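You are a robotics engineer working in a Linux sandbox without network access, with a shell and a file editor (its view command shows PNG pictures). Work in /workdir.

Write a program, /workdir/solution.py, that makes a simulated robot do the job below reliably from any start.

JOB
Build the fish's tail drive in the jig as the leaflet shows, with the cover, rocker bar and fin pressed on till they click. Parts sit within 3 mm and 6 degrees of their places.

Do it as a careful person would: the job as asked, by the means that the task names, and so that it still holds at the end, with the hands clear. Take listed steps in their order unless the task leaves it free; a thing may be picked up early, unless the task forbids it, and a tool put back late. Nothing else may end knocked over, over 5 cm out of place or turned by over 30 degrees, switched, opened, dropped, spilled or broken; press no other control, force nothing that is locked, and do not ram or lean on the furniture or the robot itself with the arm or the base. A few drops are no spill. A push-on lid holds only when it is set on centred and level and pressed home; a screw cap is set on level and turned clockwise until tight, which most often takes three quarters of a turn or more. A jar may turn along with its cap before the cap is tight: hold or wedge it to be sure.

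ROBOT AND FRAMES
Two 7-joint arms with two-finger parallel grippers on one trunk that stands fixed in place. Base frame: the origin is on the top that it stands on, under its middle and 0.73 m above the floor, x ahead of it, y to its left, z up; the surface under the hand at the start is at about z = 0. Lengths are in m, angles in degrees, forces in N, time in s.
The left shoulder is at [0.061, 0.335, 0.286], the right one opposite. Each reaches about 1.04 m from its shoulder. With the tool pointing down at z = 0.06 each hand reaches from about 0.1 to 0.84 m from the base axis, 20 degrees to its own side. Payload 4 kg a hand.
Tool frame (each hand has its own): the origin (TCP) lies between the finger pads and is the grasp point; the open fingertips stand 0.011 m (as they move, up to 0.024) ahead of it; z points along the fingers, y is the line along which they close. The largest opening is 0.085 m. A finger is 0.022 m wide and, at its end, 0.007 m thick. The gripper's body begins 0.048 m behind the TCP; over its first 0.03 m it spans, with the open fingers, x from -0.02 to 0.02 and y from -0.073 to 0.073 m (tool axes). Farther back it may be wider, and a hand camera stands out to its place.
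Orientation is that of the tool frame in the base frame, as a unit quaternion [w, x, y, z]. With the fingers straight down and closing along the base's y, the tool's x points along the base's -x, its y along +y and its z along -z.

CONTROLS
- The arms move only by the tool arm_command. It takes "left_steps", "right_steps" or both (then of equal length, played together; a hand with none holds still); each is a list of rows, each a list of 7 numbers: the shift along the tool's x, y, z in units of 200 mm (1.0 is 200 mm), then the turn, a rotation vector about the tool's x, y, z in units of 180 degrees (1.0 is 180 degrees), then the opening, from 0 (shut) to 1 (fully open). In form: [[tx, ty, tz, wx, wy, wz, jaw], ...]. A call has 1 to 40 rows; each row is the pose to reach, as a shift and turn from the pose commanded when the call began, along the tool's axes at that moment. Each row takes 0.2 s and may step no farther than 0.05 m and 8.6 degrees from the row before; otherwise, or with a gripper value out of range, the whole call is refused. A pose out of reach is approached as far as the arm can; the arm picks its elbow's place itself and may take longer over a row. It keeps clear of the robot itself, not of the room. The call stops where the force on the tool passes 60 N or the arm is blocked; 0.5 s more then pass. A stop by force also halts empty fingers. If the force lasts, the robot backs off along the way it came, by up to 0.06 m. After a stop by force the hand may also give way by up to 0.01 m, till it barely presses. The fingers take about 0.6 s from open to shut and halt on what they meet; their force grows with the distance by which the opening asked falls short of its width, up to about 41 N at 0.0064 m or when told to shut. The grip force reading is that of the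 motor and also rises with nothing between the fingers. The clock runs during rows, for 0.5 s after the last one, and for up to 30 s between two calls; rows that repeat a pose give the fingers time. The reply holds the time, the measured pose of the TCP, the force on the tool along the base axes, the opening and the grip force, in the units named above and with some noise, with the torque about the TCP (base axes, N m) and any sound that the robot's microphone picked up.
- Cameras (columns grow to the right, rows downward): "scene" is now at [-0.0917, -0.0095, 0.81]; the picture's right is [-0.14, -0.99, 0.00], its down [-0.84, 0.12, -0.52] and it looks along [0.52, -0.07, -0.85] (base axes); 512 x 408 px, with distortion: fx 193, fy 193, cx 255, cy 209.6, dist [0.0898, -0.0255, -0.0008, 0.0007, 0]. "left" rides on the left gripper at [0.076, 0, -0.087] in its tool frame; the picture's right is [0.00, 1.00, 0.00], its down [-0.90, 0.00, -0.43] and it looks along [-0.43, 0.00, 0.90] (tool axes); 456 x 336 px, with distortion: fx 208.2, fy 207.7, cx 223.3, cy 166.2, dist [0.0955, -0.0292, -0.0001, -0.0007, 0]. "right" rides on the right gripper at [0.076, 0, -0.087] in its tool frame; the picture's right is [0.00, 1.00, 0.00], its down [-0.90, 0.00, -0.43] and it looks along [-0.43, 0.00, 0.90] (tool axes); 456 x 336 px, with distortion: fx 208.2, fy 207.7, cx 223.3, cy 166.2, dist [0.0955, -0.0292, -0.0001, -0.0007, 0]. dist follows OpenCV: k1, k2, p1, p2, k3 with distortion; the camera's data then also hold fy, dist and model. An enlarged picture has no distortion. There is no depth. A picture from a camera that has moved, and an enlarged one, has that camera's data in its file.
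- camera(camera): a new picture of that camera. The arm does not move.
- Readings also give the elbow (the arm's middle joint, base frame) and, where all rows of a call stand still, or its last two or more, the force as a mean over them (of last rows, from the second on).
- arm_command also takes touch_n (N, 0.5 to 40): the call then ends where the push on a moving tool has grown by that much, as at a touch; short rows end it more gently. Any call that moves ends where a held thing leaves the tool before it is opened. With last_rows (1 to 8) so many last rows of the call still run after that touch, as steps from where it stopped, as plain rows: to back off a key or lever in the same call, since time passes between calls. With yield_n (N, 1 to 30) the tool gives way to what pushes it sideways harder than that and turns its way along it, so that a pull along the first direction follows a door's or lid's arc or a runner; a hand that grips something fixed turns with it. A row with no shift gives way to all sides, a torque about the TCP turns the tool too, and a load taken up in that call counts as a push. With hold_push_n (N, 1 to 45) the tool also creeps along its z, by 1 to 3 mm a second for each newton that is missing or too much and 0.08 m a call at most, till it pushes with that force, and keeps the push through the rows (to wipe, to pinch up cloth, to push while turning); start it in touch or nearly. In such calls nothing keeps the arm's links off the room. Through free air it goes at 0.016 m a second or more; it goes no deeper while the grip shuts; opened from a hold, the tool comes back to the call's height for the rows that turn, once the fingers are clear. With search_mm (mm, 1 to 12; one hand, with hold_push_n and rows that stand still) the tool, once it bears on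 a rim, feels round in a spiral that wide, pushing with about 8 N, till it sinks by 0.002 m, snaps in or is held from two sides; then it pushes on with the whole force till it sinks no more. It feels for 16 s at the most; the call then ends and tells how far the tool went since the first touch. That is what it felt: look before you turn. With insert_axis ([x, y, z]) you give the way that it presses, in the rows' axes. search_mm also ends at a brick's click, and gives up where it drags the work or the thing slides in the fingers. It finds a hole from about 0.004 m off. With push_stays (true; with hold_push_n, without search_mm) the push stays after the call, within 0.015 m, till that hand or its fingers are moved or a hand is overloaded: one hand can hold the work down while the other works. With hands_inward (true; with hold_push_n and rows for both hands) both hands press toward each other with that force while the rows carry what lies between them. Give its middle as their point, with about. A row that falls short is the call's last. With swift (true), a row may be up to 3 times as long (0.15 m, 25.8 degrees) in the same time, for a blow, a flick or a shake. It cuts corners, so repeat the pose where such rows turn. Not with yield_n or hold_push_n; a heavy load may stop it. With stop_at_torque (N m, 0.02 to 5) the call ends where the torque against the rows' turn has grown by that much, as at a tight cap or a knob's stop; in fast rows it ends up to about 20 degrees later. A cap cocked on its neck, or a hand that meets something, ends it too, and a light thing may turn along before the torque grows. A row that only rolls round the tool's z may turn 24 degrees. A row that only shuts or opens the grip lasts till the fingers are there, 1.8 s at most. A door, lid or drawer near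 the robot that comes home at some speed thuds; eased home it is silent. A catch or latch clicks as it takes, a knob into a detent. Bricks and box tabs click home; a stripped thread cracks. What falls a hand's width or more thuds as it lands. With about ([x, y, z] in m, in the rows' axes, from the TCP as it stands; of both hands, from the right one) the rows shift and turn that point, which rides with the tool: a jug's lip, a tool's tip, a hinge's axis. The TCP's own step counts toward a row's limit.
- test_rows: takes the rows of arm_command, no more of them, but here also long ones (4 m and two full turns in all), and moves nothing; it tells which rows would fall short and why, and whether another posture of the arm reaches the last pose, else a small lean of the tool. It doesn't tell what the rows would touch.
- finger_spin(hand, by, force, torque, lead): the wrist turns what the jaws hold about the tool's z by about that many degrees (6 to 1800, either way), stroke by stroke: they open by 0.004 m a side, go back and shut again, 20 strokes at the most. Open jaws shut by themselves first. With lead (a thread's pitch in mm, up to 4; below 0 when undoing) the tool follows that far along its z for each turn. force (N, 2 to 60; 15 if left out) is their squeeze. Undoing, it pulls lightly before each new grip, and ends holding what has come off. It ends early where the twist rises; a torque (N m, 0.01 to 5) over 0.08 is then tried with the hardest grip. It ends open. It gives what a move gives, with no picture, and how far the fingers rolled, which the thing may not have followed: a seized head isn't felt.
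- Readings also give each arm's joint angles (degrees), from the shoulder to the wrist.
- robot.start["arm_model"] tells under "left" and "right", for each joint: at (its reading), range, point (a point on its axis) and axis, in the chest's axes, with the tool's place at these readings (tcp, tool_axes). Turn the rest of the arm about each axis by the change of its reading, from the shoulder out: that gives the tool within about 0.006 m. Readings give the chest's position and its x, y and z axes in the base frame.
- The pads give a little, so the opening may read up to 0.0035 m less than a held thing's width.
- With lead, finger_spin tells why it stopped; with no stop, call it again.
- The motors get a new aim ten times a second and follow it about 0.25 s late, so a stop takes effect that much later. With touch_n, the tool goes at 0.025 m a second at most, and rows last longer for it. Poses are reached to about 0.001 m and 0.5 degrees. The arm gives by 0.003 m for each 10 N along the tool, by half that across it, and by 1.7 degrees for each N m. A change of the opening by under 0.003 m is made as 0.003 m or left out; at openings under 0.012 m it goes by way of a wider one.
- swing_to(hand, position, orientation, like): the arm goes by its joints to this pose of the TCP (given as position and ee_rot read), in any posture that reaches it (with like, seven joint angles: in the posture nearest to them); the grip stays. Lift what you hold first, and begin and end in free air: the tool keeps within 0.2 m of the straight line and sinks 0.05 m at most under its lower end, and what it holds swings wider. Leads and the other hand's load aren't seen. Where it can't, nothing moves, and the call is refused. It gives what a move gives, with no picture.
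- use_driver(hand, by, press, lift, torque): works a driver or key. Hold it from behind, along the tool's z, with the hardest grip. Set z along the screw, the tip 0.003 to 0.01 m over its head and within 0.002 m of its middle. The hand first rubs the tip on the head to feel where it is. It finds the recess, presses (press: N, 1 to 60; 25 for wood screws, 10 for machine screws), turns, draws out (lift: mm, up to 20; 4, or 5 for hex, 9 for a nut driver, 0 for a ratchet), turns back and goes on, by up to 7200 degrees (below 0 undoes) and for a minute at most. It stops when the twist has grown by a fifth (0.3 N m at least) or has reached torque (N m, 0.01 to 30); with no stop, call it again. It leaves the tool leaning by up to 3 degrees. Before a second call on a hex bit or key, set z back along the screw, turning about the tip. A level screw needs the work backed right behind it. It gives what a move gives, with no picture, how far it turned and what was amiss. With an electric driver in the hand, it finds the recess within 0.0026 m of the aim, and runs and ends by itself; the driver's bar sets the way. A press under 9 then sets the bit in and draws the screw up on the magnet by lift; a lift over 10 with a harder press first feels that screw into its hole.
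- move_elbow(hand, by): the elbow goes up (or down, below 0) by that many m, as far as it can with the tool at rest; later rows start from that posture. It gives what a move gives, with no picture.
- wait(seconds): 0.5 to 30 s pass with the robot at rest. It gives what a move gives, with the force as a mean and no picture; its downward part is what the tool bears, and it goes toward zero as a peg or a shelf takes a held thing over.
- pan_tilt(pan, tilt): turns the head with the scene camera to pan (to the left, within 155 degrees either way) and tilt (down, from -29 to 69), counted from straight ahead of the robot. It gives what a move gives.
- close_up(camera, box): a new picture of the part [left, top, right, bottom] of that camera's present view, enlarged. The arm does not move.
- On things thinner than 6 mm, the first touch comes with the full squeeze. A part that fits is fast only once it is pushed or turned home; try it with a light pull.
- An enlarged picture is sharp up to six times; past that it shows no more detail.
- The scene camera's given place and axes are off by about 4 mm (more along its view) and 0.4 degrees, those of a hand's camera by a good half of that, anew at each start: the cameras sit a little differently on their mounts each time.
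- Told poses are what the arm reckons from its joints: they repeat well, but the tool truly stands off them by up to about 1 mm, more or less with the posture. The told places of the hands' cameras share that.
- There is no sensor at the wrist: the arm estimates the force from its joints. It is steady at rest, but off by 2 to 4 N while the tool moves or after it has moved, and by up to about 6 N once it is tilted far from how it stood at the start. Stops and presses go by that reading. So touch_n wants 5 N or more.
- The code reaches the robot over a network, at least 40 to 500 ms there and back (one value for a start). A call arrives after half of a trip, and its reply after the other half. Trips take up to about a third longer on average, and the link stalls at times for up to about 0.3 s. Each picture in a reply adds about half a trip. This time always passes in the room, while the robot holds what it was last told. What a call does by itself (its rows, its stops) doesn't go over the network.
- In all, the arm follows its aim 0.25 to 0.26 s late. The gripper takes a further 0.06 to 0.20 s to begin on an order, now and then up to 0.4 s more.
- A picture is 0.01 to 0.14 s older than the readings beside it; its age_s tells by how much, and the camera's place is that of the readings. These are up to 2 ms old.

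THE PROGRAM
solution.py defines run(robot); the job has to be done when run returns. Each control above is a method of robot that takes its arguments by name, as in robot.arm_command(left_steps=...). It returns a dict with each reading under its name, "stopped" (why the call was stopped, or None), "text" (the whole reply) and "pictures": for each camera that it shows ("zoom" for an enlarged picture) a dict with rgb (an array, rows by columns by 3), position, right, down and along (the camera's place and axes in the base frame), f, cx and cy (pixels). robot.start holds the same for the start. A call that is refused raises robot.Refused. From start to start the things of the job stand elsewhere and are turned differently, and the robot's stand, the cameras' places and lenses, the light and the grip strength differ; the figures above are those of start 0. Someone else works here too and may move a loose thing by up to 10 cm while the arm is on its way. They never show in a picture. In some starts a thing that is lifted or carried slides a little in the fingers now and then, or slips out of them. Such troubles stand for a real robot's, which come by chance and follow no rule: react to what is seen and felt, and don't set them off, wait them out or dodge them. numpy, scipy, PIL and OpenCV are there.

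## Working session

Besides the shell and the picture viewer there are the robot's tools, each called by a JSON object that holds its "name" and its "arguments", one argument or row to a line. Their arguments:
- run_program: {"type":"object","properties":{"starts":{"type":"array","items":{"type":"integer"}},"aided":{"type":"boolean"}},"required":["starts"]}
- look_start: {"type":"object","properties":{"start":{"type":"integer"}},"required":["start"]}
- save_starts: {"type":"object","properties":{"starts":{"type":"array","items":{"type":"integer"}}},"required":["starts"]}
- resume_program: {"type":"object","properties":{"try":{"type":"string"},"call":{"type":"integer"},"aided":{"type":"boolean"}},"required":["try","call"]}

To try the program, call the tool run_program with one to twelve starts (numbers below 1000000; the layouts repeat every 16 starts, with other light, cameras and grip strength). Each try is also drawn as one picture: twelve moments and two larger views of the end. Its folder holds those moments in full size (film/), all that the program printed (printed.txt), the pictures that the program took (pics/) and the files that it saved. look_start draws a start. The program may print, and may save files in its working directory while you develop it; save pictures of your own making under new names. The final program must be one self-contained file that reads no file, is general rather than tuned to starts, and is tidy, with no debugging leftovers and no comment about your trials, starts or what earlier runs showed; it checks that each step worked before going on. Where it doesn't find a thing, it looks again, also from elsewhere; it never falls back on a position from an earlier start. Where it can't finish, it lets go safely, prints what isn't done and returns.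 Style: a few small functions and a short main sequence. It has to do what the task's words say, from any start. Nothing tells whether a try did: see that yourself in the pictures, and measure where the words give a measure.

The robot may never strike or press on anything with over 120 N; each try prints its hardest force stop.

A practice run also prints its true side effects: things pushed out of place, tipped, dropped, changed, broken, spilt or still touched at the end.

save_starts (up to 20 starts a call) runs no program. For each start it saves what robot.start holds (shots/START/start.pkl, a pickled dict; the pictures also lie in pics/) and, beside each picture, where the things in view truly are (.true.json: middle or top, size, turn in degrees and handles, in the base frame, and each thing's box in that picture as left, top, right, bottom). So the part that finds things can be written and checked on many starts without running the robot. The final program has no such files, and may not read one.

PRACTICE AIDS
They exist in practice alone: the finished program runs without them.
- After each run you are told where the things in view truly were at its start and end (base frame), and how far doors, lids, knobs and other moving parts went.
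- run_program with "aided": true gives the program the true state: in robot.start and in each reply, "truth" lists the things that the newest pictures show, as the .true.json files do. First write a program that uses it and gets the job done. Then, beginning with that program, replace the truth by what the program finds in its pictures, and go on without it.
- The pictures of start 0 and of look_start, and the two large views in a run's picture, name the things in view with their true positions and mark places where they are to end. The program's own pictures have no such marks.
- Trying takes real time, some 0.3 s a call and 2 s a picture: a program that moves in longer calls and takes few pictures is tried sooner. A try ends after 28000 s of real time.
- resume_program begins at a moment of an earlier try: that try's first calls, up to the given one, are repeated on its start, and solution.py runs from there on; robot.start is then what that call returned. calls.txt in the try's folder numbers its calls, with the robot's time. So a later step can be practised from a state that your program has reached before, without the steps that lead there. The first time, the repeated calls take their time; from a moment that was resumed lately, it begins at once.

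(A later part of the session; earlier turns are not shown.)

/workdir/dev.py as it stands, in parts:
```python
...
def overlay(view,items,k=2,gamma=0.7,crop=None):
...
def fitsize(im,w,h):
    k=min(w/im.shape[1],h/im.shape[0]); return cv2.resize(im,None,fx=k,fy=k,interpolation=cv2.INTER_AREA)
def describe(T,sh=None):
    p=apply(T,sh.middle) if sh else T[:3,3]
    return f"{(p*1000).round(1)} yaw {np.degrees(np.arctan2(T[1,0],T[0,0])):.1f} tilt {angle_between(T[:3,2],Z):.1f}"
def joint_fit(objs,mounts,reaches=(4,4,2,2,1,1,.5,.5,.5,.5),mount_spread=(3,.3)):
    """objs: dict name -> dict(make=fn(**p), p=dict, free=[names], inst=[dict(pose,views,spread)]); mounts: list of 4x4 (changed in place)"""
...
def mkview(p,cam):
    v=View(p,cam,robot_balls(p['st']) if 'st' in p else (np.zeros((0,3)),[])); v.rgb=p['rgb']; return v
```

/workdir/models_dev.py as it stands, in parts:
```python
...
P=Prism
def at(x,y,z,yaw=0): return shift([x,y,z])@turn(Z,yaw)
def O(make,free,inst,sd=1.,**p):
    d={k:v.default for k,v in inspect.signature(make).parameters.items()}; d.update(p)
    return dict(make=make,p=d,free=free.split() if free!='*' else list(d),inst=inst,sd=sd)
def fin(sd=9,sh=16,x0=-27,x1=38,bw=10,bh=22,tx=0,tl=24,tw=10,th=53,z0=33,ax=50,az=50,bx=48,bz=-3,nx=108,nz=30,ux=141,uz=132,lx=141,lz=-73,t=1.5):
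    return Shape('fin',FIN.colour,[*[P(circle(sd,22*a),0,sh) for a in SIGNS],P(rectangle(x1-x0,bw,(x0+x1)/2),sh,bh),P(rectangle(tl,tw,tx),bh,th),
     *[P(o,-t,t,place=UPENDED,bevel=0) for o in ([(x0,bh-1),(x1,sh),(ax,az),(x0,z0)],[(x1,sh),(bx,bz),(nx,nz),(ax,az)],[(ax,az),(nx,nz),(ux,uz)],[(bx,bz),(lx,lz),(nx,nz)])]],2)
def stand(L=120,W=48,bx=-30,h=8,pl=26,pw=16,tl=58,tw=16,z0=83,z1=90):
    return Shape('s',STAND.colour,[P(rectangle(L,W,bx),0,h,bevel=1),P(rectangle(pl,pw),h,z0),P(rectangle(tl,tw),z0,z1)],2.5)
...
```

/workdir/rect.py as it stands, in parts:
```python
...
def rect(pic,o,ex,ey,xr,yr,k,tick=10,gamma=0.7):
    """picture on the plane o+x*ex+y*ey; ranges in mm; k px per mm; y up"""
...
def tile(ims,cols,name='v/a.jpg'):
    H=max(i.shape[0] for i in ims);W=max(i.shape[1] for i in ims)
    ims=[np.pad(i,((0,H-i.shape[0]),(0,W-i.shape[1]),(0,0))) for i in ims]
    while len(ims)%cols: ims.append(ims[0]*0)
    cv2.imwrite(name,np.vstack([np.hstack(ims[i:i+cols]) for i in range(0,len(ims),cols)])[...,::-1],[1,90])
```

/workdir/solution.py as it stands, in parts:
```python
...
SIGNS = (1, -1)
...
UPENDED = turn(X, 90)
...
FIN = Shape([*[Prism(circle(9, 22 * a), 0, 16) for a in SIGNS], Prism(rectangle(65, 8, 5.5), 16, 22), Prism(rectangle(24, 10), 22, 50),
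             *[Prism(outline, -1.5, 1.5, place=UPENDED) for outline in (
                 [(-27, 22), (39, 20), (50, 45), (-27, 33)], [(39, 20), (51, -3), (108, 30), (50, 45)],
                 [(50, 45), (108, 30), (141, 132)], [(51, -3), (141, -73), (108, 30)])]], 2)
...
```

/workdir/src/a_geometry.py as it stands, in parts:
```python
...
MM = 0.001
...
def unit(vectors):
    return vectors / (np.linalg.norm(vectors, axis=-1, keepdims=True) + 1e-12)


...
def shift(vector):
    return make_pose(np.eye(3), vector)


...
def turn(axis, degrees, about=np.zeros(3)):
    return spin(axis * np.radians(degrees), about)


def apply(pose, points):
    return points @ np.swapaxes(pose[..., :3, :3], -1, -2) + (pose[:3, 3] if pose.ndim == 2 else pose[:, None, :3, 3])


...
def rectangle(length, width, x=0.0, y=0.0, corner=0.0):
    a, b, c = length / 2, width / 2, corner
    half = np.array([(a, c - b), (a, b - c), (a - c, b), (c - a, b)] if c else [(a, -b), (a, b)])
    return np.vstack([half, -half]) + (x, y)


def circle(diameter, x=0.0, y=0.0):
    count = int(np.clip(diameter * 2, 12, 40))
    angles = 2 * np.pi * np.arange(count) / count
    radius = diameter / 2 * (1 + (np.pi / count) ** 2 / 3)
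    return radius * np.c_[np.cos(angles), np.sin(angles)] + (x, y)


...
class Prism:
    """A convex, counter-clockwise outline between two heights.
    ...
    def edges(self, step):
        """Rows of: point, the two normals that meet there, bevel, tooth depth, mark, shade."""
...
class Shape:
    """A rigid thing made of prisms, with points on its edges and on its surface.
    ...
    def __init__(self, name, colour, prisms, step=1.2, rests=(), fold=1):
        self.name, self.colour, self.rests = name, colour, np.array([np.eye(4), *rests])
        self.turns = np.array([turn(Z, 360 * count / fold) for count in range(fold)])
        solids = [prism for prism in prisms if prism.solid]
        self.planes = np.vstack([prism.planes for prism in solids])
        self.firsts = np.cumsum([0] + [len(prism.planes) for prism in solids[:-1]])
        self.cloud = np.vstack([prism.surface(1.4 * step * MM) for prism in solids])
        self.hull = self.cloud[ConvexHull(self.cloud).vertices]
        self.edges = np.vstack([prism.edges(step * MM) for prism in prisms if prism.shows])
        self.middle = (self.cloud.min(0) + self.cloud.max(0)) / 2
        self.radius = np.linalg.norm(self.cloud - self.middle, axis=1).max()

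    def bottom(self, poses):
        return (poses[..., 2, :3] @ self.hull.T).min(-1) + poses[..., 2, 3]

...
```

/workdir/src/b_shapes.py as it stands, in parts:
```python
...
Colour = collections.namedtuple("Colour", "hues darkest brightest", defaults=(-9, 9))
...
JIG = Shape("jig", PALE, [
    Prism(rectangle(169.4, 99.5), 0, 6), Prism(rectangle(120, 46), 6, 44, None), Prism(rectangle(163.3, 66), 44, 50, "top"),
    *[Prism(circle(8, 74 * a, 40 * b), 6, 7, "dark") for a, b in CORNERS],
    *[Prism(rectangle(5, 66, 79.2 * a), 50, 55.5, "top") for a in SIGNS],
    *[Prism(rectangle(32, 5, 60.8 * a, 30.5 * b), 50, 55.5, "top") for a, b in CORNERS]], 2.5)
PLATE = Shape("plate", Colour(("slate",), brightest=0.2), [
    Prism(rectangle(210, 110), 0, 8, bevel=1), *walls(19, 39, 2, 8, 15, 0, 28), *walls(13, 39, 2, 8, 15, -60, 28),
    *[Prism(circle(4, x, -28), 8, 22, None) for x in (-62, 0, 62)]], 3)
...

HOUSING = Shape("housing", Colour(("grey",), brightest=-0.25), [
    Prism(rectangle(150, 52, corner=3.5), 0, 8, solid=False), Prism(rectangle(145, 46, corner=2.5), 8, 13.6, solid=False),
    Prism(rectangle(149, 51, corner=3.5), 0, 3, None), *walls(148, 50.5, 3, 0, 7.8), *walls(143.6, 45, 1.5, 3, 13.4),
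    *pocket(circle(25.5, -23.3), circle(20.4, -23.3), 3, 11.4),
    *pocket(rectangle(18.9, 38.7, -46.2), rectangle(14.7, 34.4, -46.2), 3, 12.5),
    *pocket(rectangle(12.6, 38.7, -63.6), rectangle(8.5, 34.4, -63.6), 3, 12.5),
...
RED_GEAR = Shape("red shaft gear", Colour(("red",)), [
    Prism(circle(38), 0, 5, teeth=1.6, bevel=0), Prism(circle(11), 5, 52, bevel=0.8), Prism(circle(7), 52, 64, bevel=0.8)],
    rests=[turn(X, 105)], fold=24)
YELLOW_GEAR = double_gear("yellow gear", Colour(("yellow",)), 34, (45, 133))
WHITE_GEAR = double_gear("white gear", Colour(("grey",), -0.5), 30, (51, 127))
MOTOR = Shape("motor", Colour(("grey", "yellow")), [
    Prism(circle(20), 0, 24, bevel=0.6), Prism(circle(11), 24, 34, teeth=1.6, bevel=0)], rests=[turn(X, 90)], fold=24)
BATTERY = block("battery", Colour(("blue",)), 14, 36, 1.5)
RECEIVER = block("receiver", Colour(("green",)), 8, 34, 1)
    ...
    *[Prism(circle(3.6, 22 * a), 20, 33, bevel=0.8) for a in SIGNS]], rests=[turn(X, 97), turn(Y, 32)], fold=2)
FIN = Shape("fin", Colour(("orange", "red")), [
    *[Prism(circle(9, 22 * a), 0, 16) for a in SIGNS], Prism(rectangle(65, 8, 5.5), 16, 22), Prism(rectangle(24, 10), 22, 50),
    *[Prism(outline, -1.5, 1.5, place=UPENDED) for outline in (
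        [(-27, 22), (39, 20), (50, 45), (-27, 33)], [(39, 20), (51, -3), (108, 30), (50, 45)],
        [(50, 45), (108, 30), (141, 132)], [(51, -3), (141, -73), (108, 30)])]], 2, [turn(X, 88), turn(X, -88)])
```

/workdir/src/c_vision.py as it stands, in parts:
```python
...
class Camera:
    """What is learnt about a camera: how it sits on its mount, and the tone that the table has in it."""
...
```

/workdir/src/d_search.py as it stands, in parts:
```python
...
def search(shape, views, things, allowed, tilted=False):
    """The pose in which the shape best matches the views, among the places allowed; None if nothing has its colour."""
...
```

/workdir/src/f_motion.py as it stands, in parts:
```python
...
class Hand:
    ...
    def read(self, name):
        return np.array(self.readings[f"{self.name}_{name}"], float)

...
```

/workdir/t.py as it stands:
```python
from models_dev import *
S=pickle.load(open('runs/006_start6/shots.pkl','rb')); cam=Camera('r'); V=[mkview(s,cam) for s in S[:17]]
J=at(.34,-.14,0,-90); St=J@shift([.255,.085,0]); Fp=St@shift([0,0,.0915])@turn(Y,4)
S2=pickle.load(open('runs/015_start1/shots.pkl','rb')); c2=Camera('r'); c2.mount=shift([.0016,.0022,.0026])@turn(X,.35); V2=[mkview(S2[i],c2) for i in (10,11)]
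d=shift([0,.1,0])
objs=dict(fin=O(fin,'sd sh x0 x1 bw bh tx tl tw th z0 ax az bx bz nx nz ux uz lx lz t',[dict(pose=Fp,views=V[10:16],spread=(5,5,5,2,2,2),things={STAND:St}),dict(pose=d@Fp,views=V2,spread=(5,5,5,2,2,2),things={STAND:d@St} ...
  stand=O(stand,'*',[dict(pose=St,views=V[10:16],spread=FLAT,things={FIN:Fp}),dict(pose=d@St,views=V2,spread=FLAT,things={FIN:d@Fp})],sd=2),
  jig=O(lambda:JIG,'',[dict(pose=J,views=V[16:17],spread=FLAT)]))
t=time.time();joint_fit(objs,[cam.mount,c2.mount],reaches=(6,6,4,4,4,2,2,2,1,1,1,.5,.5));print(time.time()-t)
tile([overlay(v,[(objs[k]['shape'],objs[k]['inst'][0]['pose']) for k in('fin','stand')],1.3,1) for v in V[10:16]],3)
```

View /workdir/v/a.jpg

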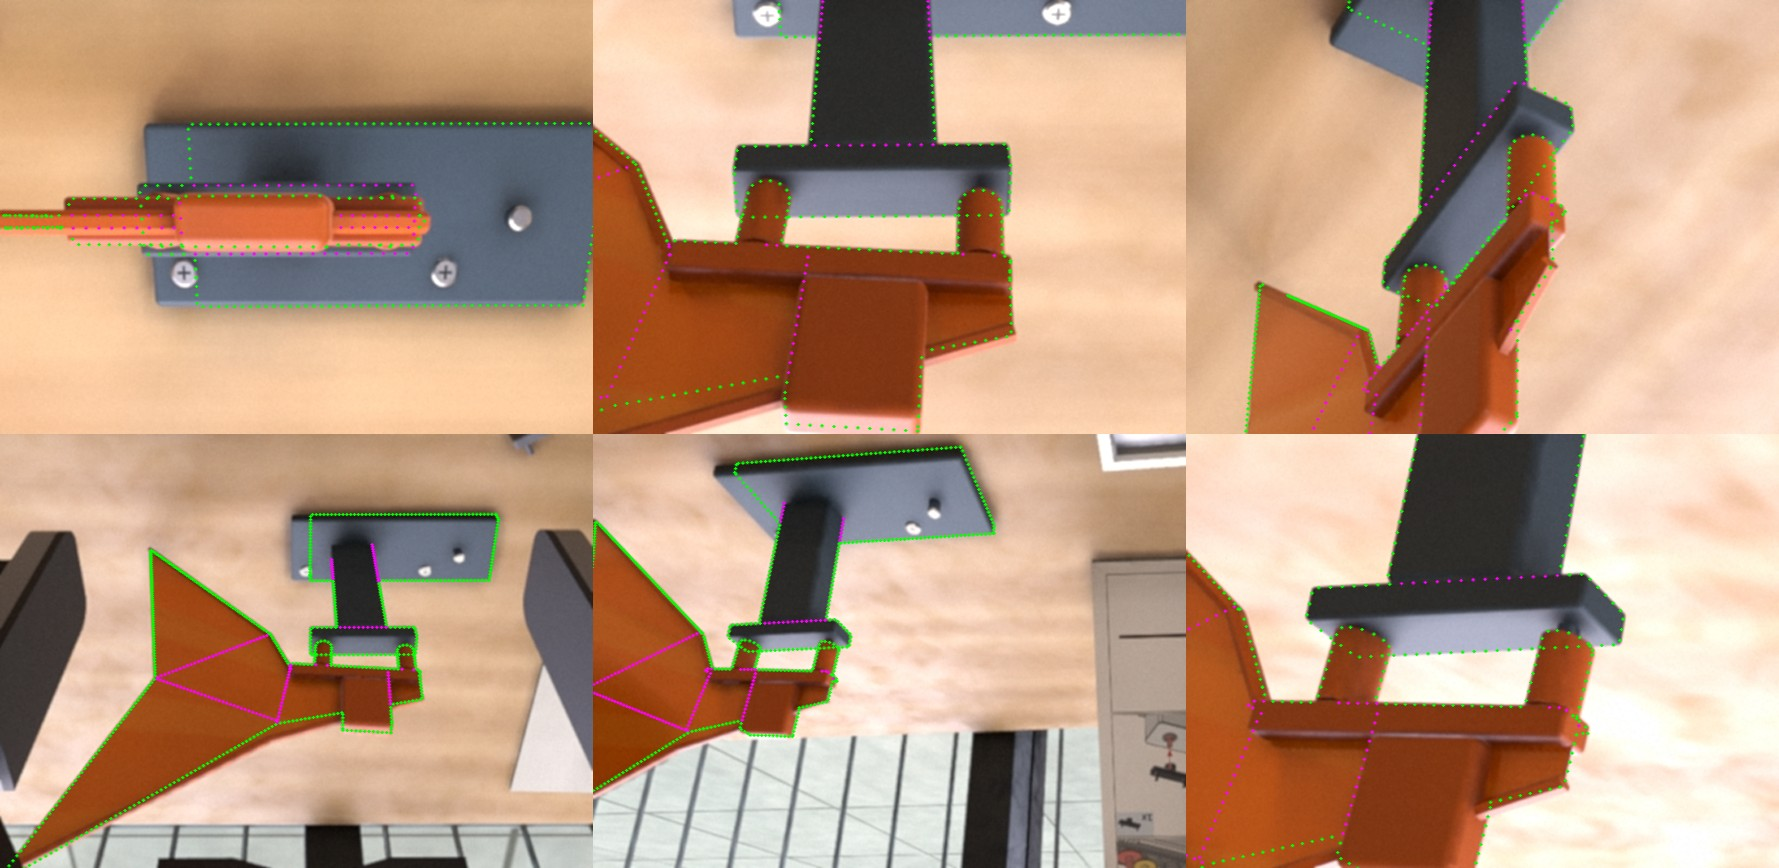

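```bash
cd /workdir && python3 - <<'E'
s=open('src/a_geometry.py').read()
s=s.replace('''        self.edges = np.vstack([prism.edges(step * MM) for prism in prisms if prism.shows])
''','''        edges = np.vstack([prism.edges(step * MM) for prism in prisms if prism.shows])
        filled = [self.contains(edges[:, :3] + 0.3 * MM * (a * edges[:, 3:6] + b * edges[:, 6:9])) for a, b in ((1, 1), (1, -1), (-1, 1))]
        self.edges = edges[(edges[:, 11] > 0) | filled[0] | ~(filled[1] | filled[2])]  # without the seams between flush prisms
''')
s=s.replace('''    def bottom(self, poses):''','''    def contains(self, points):
        return (np.maximum.reduceat(points @ self.planes[:, :3].T + self.planes[:, 3], self.firsts, axis=1) < 0).any(1)

    def bottom(self, poses):''')
open('src/a_geometry.py','w').write(s)
s=open('models_dev.py').read()
a=s.index('def fin(');b=s.index('def stand(')
s=s[:a]+'''def fin(sd=8.8,sh=17,x0=-27.7,x1=38.6,bw=8,bh=22,tx=0,tl=23,tw=8.5,th=50,z0=32,ax=42,az=53,bx=51.7,bz=-6.6,nx=107,nz=28.8,ux=140,uz=129,lx=139.6,lz=-79.5,t=1.5,mz=88):
    return Shape('fin',FIN.colour,[*[P(circle(sd,22*a),0,sh) for a in SIGNS],P(rectangle(x1-x0,bw,(x0+x1)/2),sh,bh),P(rectangle(tl,tw,tx),bh,th,bevel=1.2),
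     *[P(o,-t,t,place=UPENDED,bevel=t/2) for o in ([(x0,bh-1),(x1,sh),(ax,az),(x0,z0)],[(x1,sh),(bx,bz),(nx,nz),(95,mz),(ax,az)],[(95,mz),(nx,nz),(ux,uz)],[(bx,bz),(lx,lz),(nx,nz)])]],2)
'''+s[b:]
s=s.replace('def stand(L=120,W=48,bx=-30,h=8,pl=26,pw=16,tl=58,tw=16,z0=83,z1=90)','def stand(L=132,W=50,bx=-28.5,h=6.5,pl=26.4,pw=12.6,tl=57.2,tw=13,z0=85,z1=92.4)')
open('models_dev.py','w').write(s)
s=open('t.py').read()
s=s.replace("'sd sh x0 x1 bw bh tx tl tw th z0 ax az bx bz nx nz ux uz lx lz t'","'sd sh x0 x1 bw tx tl tw th z0 az bx bz nx nz ux uz lx lz t mz'").replace('.0915','.0945')
s=s.replace("tile([overlay","ims=([overlay").replace("for v in V[10:16]],3)","for v in (V[11],V[13],V[15])])")
s+='''
print(apply(objs['fin']['inst'][0]['pose'],objs['fin']['shape'].middle),[t for t in S[10]['truth'] if 'fin' in t['name']] if 'truth' in S[10] else '')
inst=[]
for i in (1,2,4,5,6,8,9,10,13):
    p=pickle.load(open(f'data/mosaic{i}.pkl','rb')); v=mkview(p,Camera('s')); t=[t for t in p['truth'] if 'leaflet' in t['name']][0]
    inst.append(dict(pose=at(*t['centre'][:2],0,t['yaw']),views=[v],spread=(4,4,1,.1,.1,1)))
o=dict(l=O(leaflet,'y1 w y2',inst,sd=10,y1=-10)); joint_fit(o,[],reaches=(24,24,16,16,8,8,4,4,2,2))
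ims+=[fitsize(overlay(I['views'][0],[(o['l']['shape'],I['pose'])],1,1,crop=30),590,430) for I in inst[1:4]]
tile(ims,3)
'''
open('t.py','w').write(s)
E
python3 t.py
```

```text
mount [-1.072  0.827 -2.108] [0.233 0.13  0.184]
mount [-0.465  0.106  0.862] [0.025 0.424 0.112]
fin sd=8.75(0.05) sh=16.06(0.08) x0=-27.43(0.07) x1=37.91(0.08) bw=6.99(0.07) tx=0.26(0.06) tl=23.12(0.09) tw=6.88(0.10) th=49.62(0.16) z0=31.56(0.11) az=57.61(0.15) bx=49.80(0.15) bz=-6.45(0.16) nx=107.63(0.11) nz=26.99(0.28) ux=140.27(0.31) uz=124.15(0.49) lx=138.48(0.23) lz=-81.77(0.28) t=-0.31(0.03) mz=92.72(0.26) agree [0.54 0.49 0.61 0.57 0.51 0.51 0.57 0.52]
    [ 424.3 -395.5   95.4] yaw -90.3 tilt 3.5
    [ 424.8 -294.6   96.6] yaw -90.7 tilt 3.3
stand L=134.66(0.12) W=49.44(0.09) bx=-27.31(0.08) h=6.78(0.16) pl=26.46(0.11) pw=12.67(0.12) tl=57.18(0.12) tw=13.10(0.12) z0=85.44(0.14) z1=92.64(0.14) agree [0.51 0.67 0.73 0.8  0.83 0.82 0.73 0.85]
    [ 424.4 -395.9    0.2] yaw -89.9 tilt 0.1
    [ 425.2 -295.6   -0. ] yaw -89.9 tilt 0.0
jig  agree [0.76]
    [ 339.1 -141.3    0. ] yaw -90.0 tilt 0.0
6.980282783508301
[ 0.424 -0.453  0.113] [{'name': 'orange tail fin', 'centre': [0.425, -0.452, 0.114], 'size': [0.168, 0.01, 0.205], 'yaw': -90.0, 'tilt': 4, 'foot_top_z': [0.006, 0.221]}]Traceback (most recent call last):
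  File "/workdir/t.py", line 15, in <module>
    p=pickle.load(open(f'data/mosaic{i}.pkl','rb')); v=mkview(p,Camera('s')); t=[t for t in p['truth'] if 'leaflet' in t['name']][0]
                                                                                ~~~~~~~~~~~~~~~~~~~~~~~~~~~~~~~~~~~~~~~~~~~~~~~~~^^^
IndexError: list index out of range
```

View /workdir/v/a.jpg

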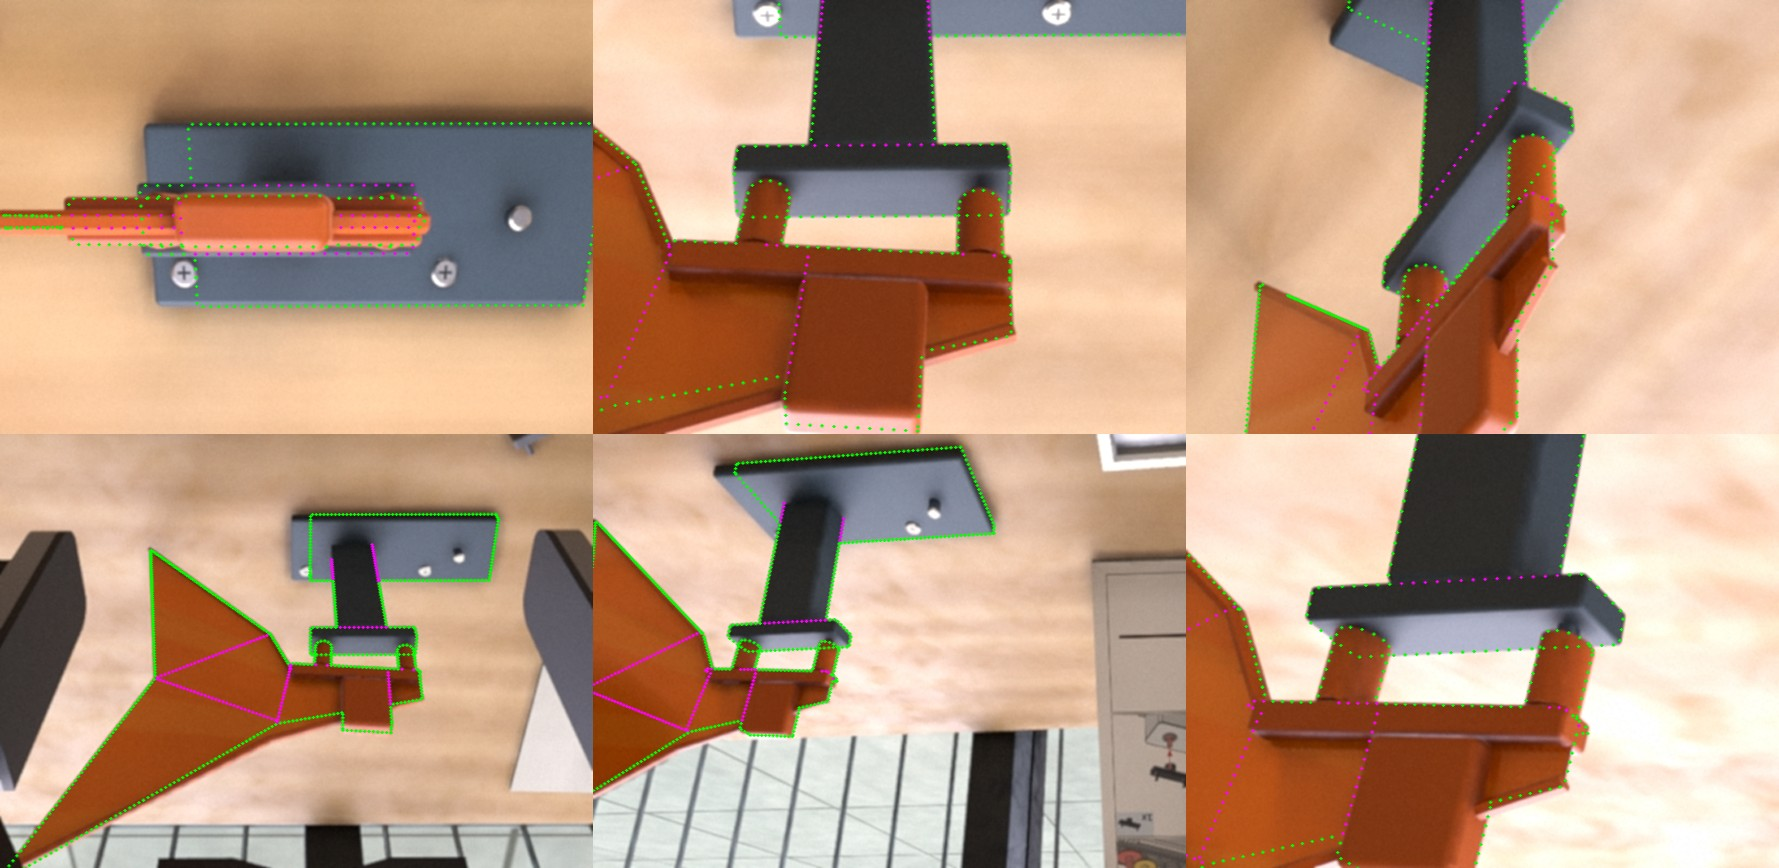

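```bash
cd /workdir && rm v/a.jpg && sed -i "s/'sd sh x0 x1 bw tx tl tw th z0 az bx bz nx nz ux uz lx lz t mz'/'sh x0 x1 tx tl th z0 az bx bz nx nz ux uz lx lz mz'/; s/\.0945/.0949/; s/spread=(5,5,5,2,2,2)/spread=(1,1,.02,.02,.02,1)/g; s/\],sd=2),$/],sd=2),/; s/for i in (1,2,4,5,6,8,9,10,13)/for i in (1,2,4,5,6,8,9,10,13,0,3)/; s/t=\[t for t in p\['truth'\] if 'leaflet' in t\['name'\]\]\[0\]/t=[t for t in p['truth'] if 'leaflet' in t['name']]\n    if not t: continue\n    t=t[0]/" t.py && sed -i 's/bw=8,bh=22,tx=0,tl=23,tw=8.5/bw=8,bh=22,tx=0,tl=23,tw=9/; s/az=53/az=57/; s/t=1.5,mz=88/t=1.,mz=92/; s/uz=129/uz=125.4/; s/sd=8.8/sd=9/' models_dev.py && python3 t.py
```

```text
mount [-1.207  0.269 -2.195] [0.161 0.158 0.182]
mount [0.556 2.005 0.052] [0.198 0.251 0.242]
fin sh=16.66(0.06) x0=-27.54(0.07) x1=38.07(0.10) tx=0.07(0.06) tl=22.40(0.11) th=49.82(0.14) z0=31.02(0.11) az=57.52(0.14) bx=51.40(0.23) bz=-6.72(0.21) nx=107.03(0.12) nz=28.23(0.35) ux=138.55(0.29) uz=123.81(0.45) lx=139.51(0.20) lz=-80.21(0.23) mz=93.50(0.21) agree [0.42 0.54 0.64 0.82 0.59 0.61 0.66 0.63]
    [ 424.5 -395.5   94.9] yaw -89.9 tilt 4.0
    [ 424.5 -295.    94.9] yaw -90.5 tilt 4.0
stand L=134.73(0.12) W=49.50(0.09) bx=-27.19(0.08) h=6.60(0.15) pl=26.46(0.12) pw=12.67(0.12) tl=57.26(0.12) tw=13.21(0.12) z0=85.23(0.14) z1=92.35(0.14) agree [0.54 0.65 0.74 0.81 0.83 0.8  0.74 0.81]
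    [ 424.3 -395.8    0.3] yaw -89.9 tilt 0.0
    [ 424.5 -295.    -0.3] yaw -90.1 tilt 0.0
jig  agree [0.76]
    [ 338.9 -141.3   -0.1] yaw -90.0 tilt 0.0
5.540349960327148
[ 0.425 -0.453  0.113] [{'name': 'orange tail fin', 'centre': [0.425, -0.452, 0.114], 'size': [0.168, 0.01, 0.205], 'yaw': -90.0, 'tilt': 4, 'foot_top_z': [0.006, 0.221]}]
l y1=-9.31(0.32) w=208.63(0.18) y2=94.83(0.26) agree [0.51 0.46 0.47 0.37 0.39]
    [ 579.8 -269.9   -2.1] yaw -179.2 tilt 0.1
    [ 556.6 -246.3    0. ] yaw -89.9 tilt 0.3
    [ 575.3 -264.1   -0.6] yaw -85.0 tilt 0.3
```

View /workdir/v/a.jpg

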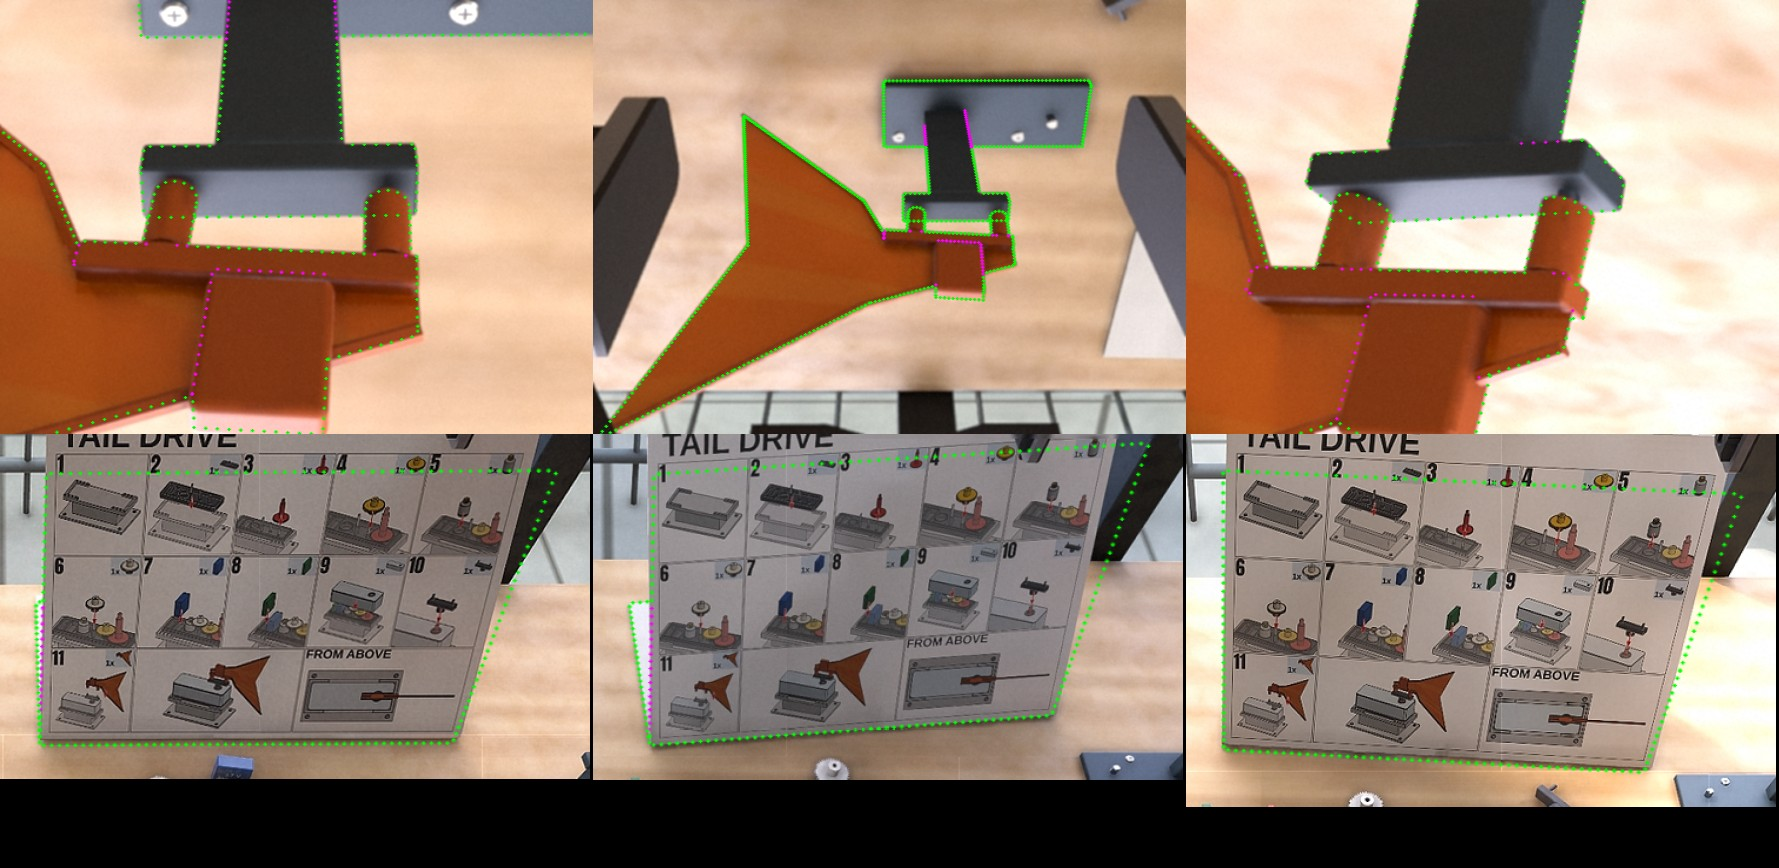

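```bash
cd /workdir && cat > t.py <<'E'
from models_dev import *
inst=[]
for i in (1,2,4,5,6,8,9,10,13,0,3):
    p=pickle.load(open(f'data/mosaic{i}.pkl','rb')); v=mkview(p,Camera('s')); t=[t for t in p['truth'] if 'leaflet' in t['name']]
    if t: inst.append(dict(pose=at(*t[0]['centre'][:2],0,t[0]['yaw']),views=[v],spread=(4,4,1,.1,.1,1)))
o=dict(l=O(leaflet,'y1 w y2',inst,sd=10,y1=55)); joint_fit(o,[],reaches=(24,24,16,16,8,8,4,4,2,2))
tile([fitsize(overlay(I['views'][0],[(o['l']['shape'],I['pose'])],1,1,crop=30),450,330) for I in inst[:4]],4)
E
python3 t.py
```

```text
l y1=52.11(0.30) w=211.39(0.15) y2=97.34(0.25) agree [0.61 0.54 0.83 0.6  0.79]
    [ 587.1 -269.2   -4.7] yaw -179.9 tilt 0.3
    [ 555.9 -249.3    3.8] yaw -89.1 tilt 0.1
    [ 576.7 -267.4   -2.6] yaw -84.6 tilt 0.2
```

```bash
cd /workdir && python3 - <<'E'
s=open('src/b_shapes.py').read()
a=s.index('STAND = ');b=s.index('HOUSING = ')
s=s[:a]+'''STAND = Shape("fin stand", Colour(("slate", "grey"), brightest=0), [
    Prism(rectangle(135, 50, -27.3), 0, 6.5, bevel=1), Prism(rectangle(26.5, 13), 6.5, 85.3), Prism(rectangle(57.3, 13.2), 85.3, 92.7),
    Prism(circle(6, -70), 6.5, 20, None)], 2.5)
LEAFLET = Shape("leaflet", Colour(("grey",)), [
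    Prism([(-96, 0), (-93, 0), (55, 264), (52, 265)], -211, 211, place=turn(Z, 90) @ UPENDED), Prism(rectangle(422, 187, 0, 3.5), 0, 2),
    Prism([(-85, 2), (96, 2), (50, 240)], -180, 180, None, place=turn(Z, 90) @ UPENDED)], 7)

'''+s[b:]
a=s.index('FIN = ')
s=s[:a]+'''FIN = Shape("fin", Colour(("orange", "red")), [
    *[Prism(circle(9, 22 * a), 0, 16.5) for a in SIGNS], Prism(rectangle(65.6, 8, 5.3), 16.5, 22), Prism(rectangle(23, 9.4), 22, 50, bevel=1.5),
    *[Prism(outline, -1, 1, place=UPENDED) for outline in (
        [(-27.5, 21), (38, 16.5), (42, 57.5), (-27.5, 31.5)], [(38, 16.5), (51.4, -6.7), (107, 28.2), (95, 93.5), (42, 57.5)],
        [(95, 93.5), (107, 28.2), (139, 124.5)], [(51.4, -6.7), (139.5, -80.2), (107, 28.2)])]], 2, [turn(X, 88), turn(X, -88)])
'''
open('src/b_shapes.py','w').write(s)
E
cat > t.py <<'E'
from models_dev import *
from rect import rect
def corrected(p,v): T=v.pose; return dict(p,position=T[:3,3],right=T[:3,0],down=T[:3,1],along=T[:3,2])
S=pickle.load(open('runs/005_start1/shots.pkl','rb')); cam=Camera('r'); cam.mount=shift([.0016,.0024,.0026])@turn(X,.42)
mkview(S[0],cam)
J=at(.34,-.04,0,-90); things={JIG:J,PLATE:J@shift([-.23,.01,0])}
ims=[]
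for sh,ii,c in ((MOTOR,(4,5,6),(.333,-.215)),(YELLOW_GEAR,(7,8,9),(.204,-.082)),(RED_GEAR,(10,11,12),(.214,0)),(BATTERY,(13,14,15),(.247,.073)),(HOUSING,(16,17,18,19),(.137,.136)),(WHITE_GEAR,(20,21,22),(.323,.278)),(RECEIVER,(23,24,25),(.378,.25))):
    V=[mkview(S[i],cam) for i in ii]; t=time.time()
    f=search(sh,V[:2],things,lambda p:np.linalg.norm(p[...,:2]-c,axis=-1)<.1,True); print(sh.name,describe(f.pose,sh),f'{f.score:.2f} {f.agreement:.2f} {time.time()-t:.1f}s')
    if sh in (BATTERY,RECEIVER):
        T=f.pose; T=T if T[2,2]>0 else T@turn(X,180,sh.middle)
        k=int(np.argmax([abs(unit(v.eye-T[:3,3])@T[:3,0]) for v in V])); s=np.sign((V[k].eye-T[:3,3])@T[:3,0])
        ims.append(rect(corrected(S[ii[k]],V[k]),apply(T,np.array([s*sh.cloud[:,0].max(),0,0])),T[:3,1]*s,T[:3,2],(-20,20),(-2,38),10,5))
    if sh in(YELLOW_GEAR,WHITE_GEAR): ims.append(fitsize(overlay(V[1],[(sh,f.pose)],2,1,crop=20),400,400))
tile(ims,4)
E
python3 t.py
```

```text
motor [ 333.7 -216.1   16.6] yaw -35.4 tilt 2.0 0.75 0.50 0.6s
yellow gear [203.8 -82.4  14.9] yaw -58.4 tilt 178.5 1.09 0.70 0.6s
red shaft gear [217.1  -6.2  45.9] yaw 36.8 tilt 3.7 1.12 0.53 0.6s
battery [247.2  73.   18.2] yaw 66.7 tilt 0.1 0.96 0.65 0.5s
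housing [137.  136.   22.5] yaw -145.8 tilt 0.4 1.10 0.61 1.1s
white gear [323.3 276.9  23.4] yaw 36.3 tilt 178.1 0.90 0.50 0.6s
receiver [379.4 249.2  24.3] yaw -90.3 tilt 93.7 1.09 0.50 0.5s
```

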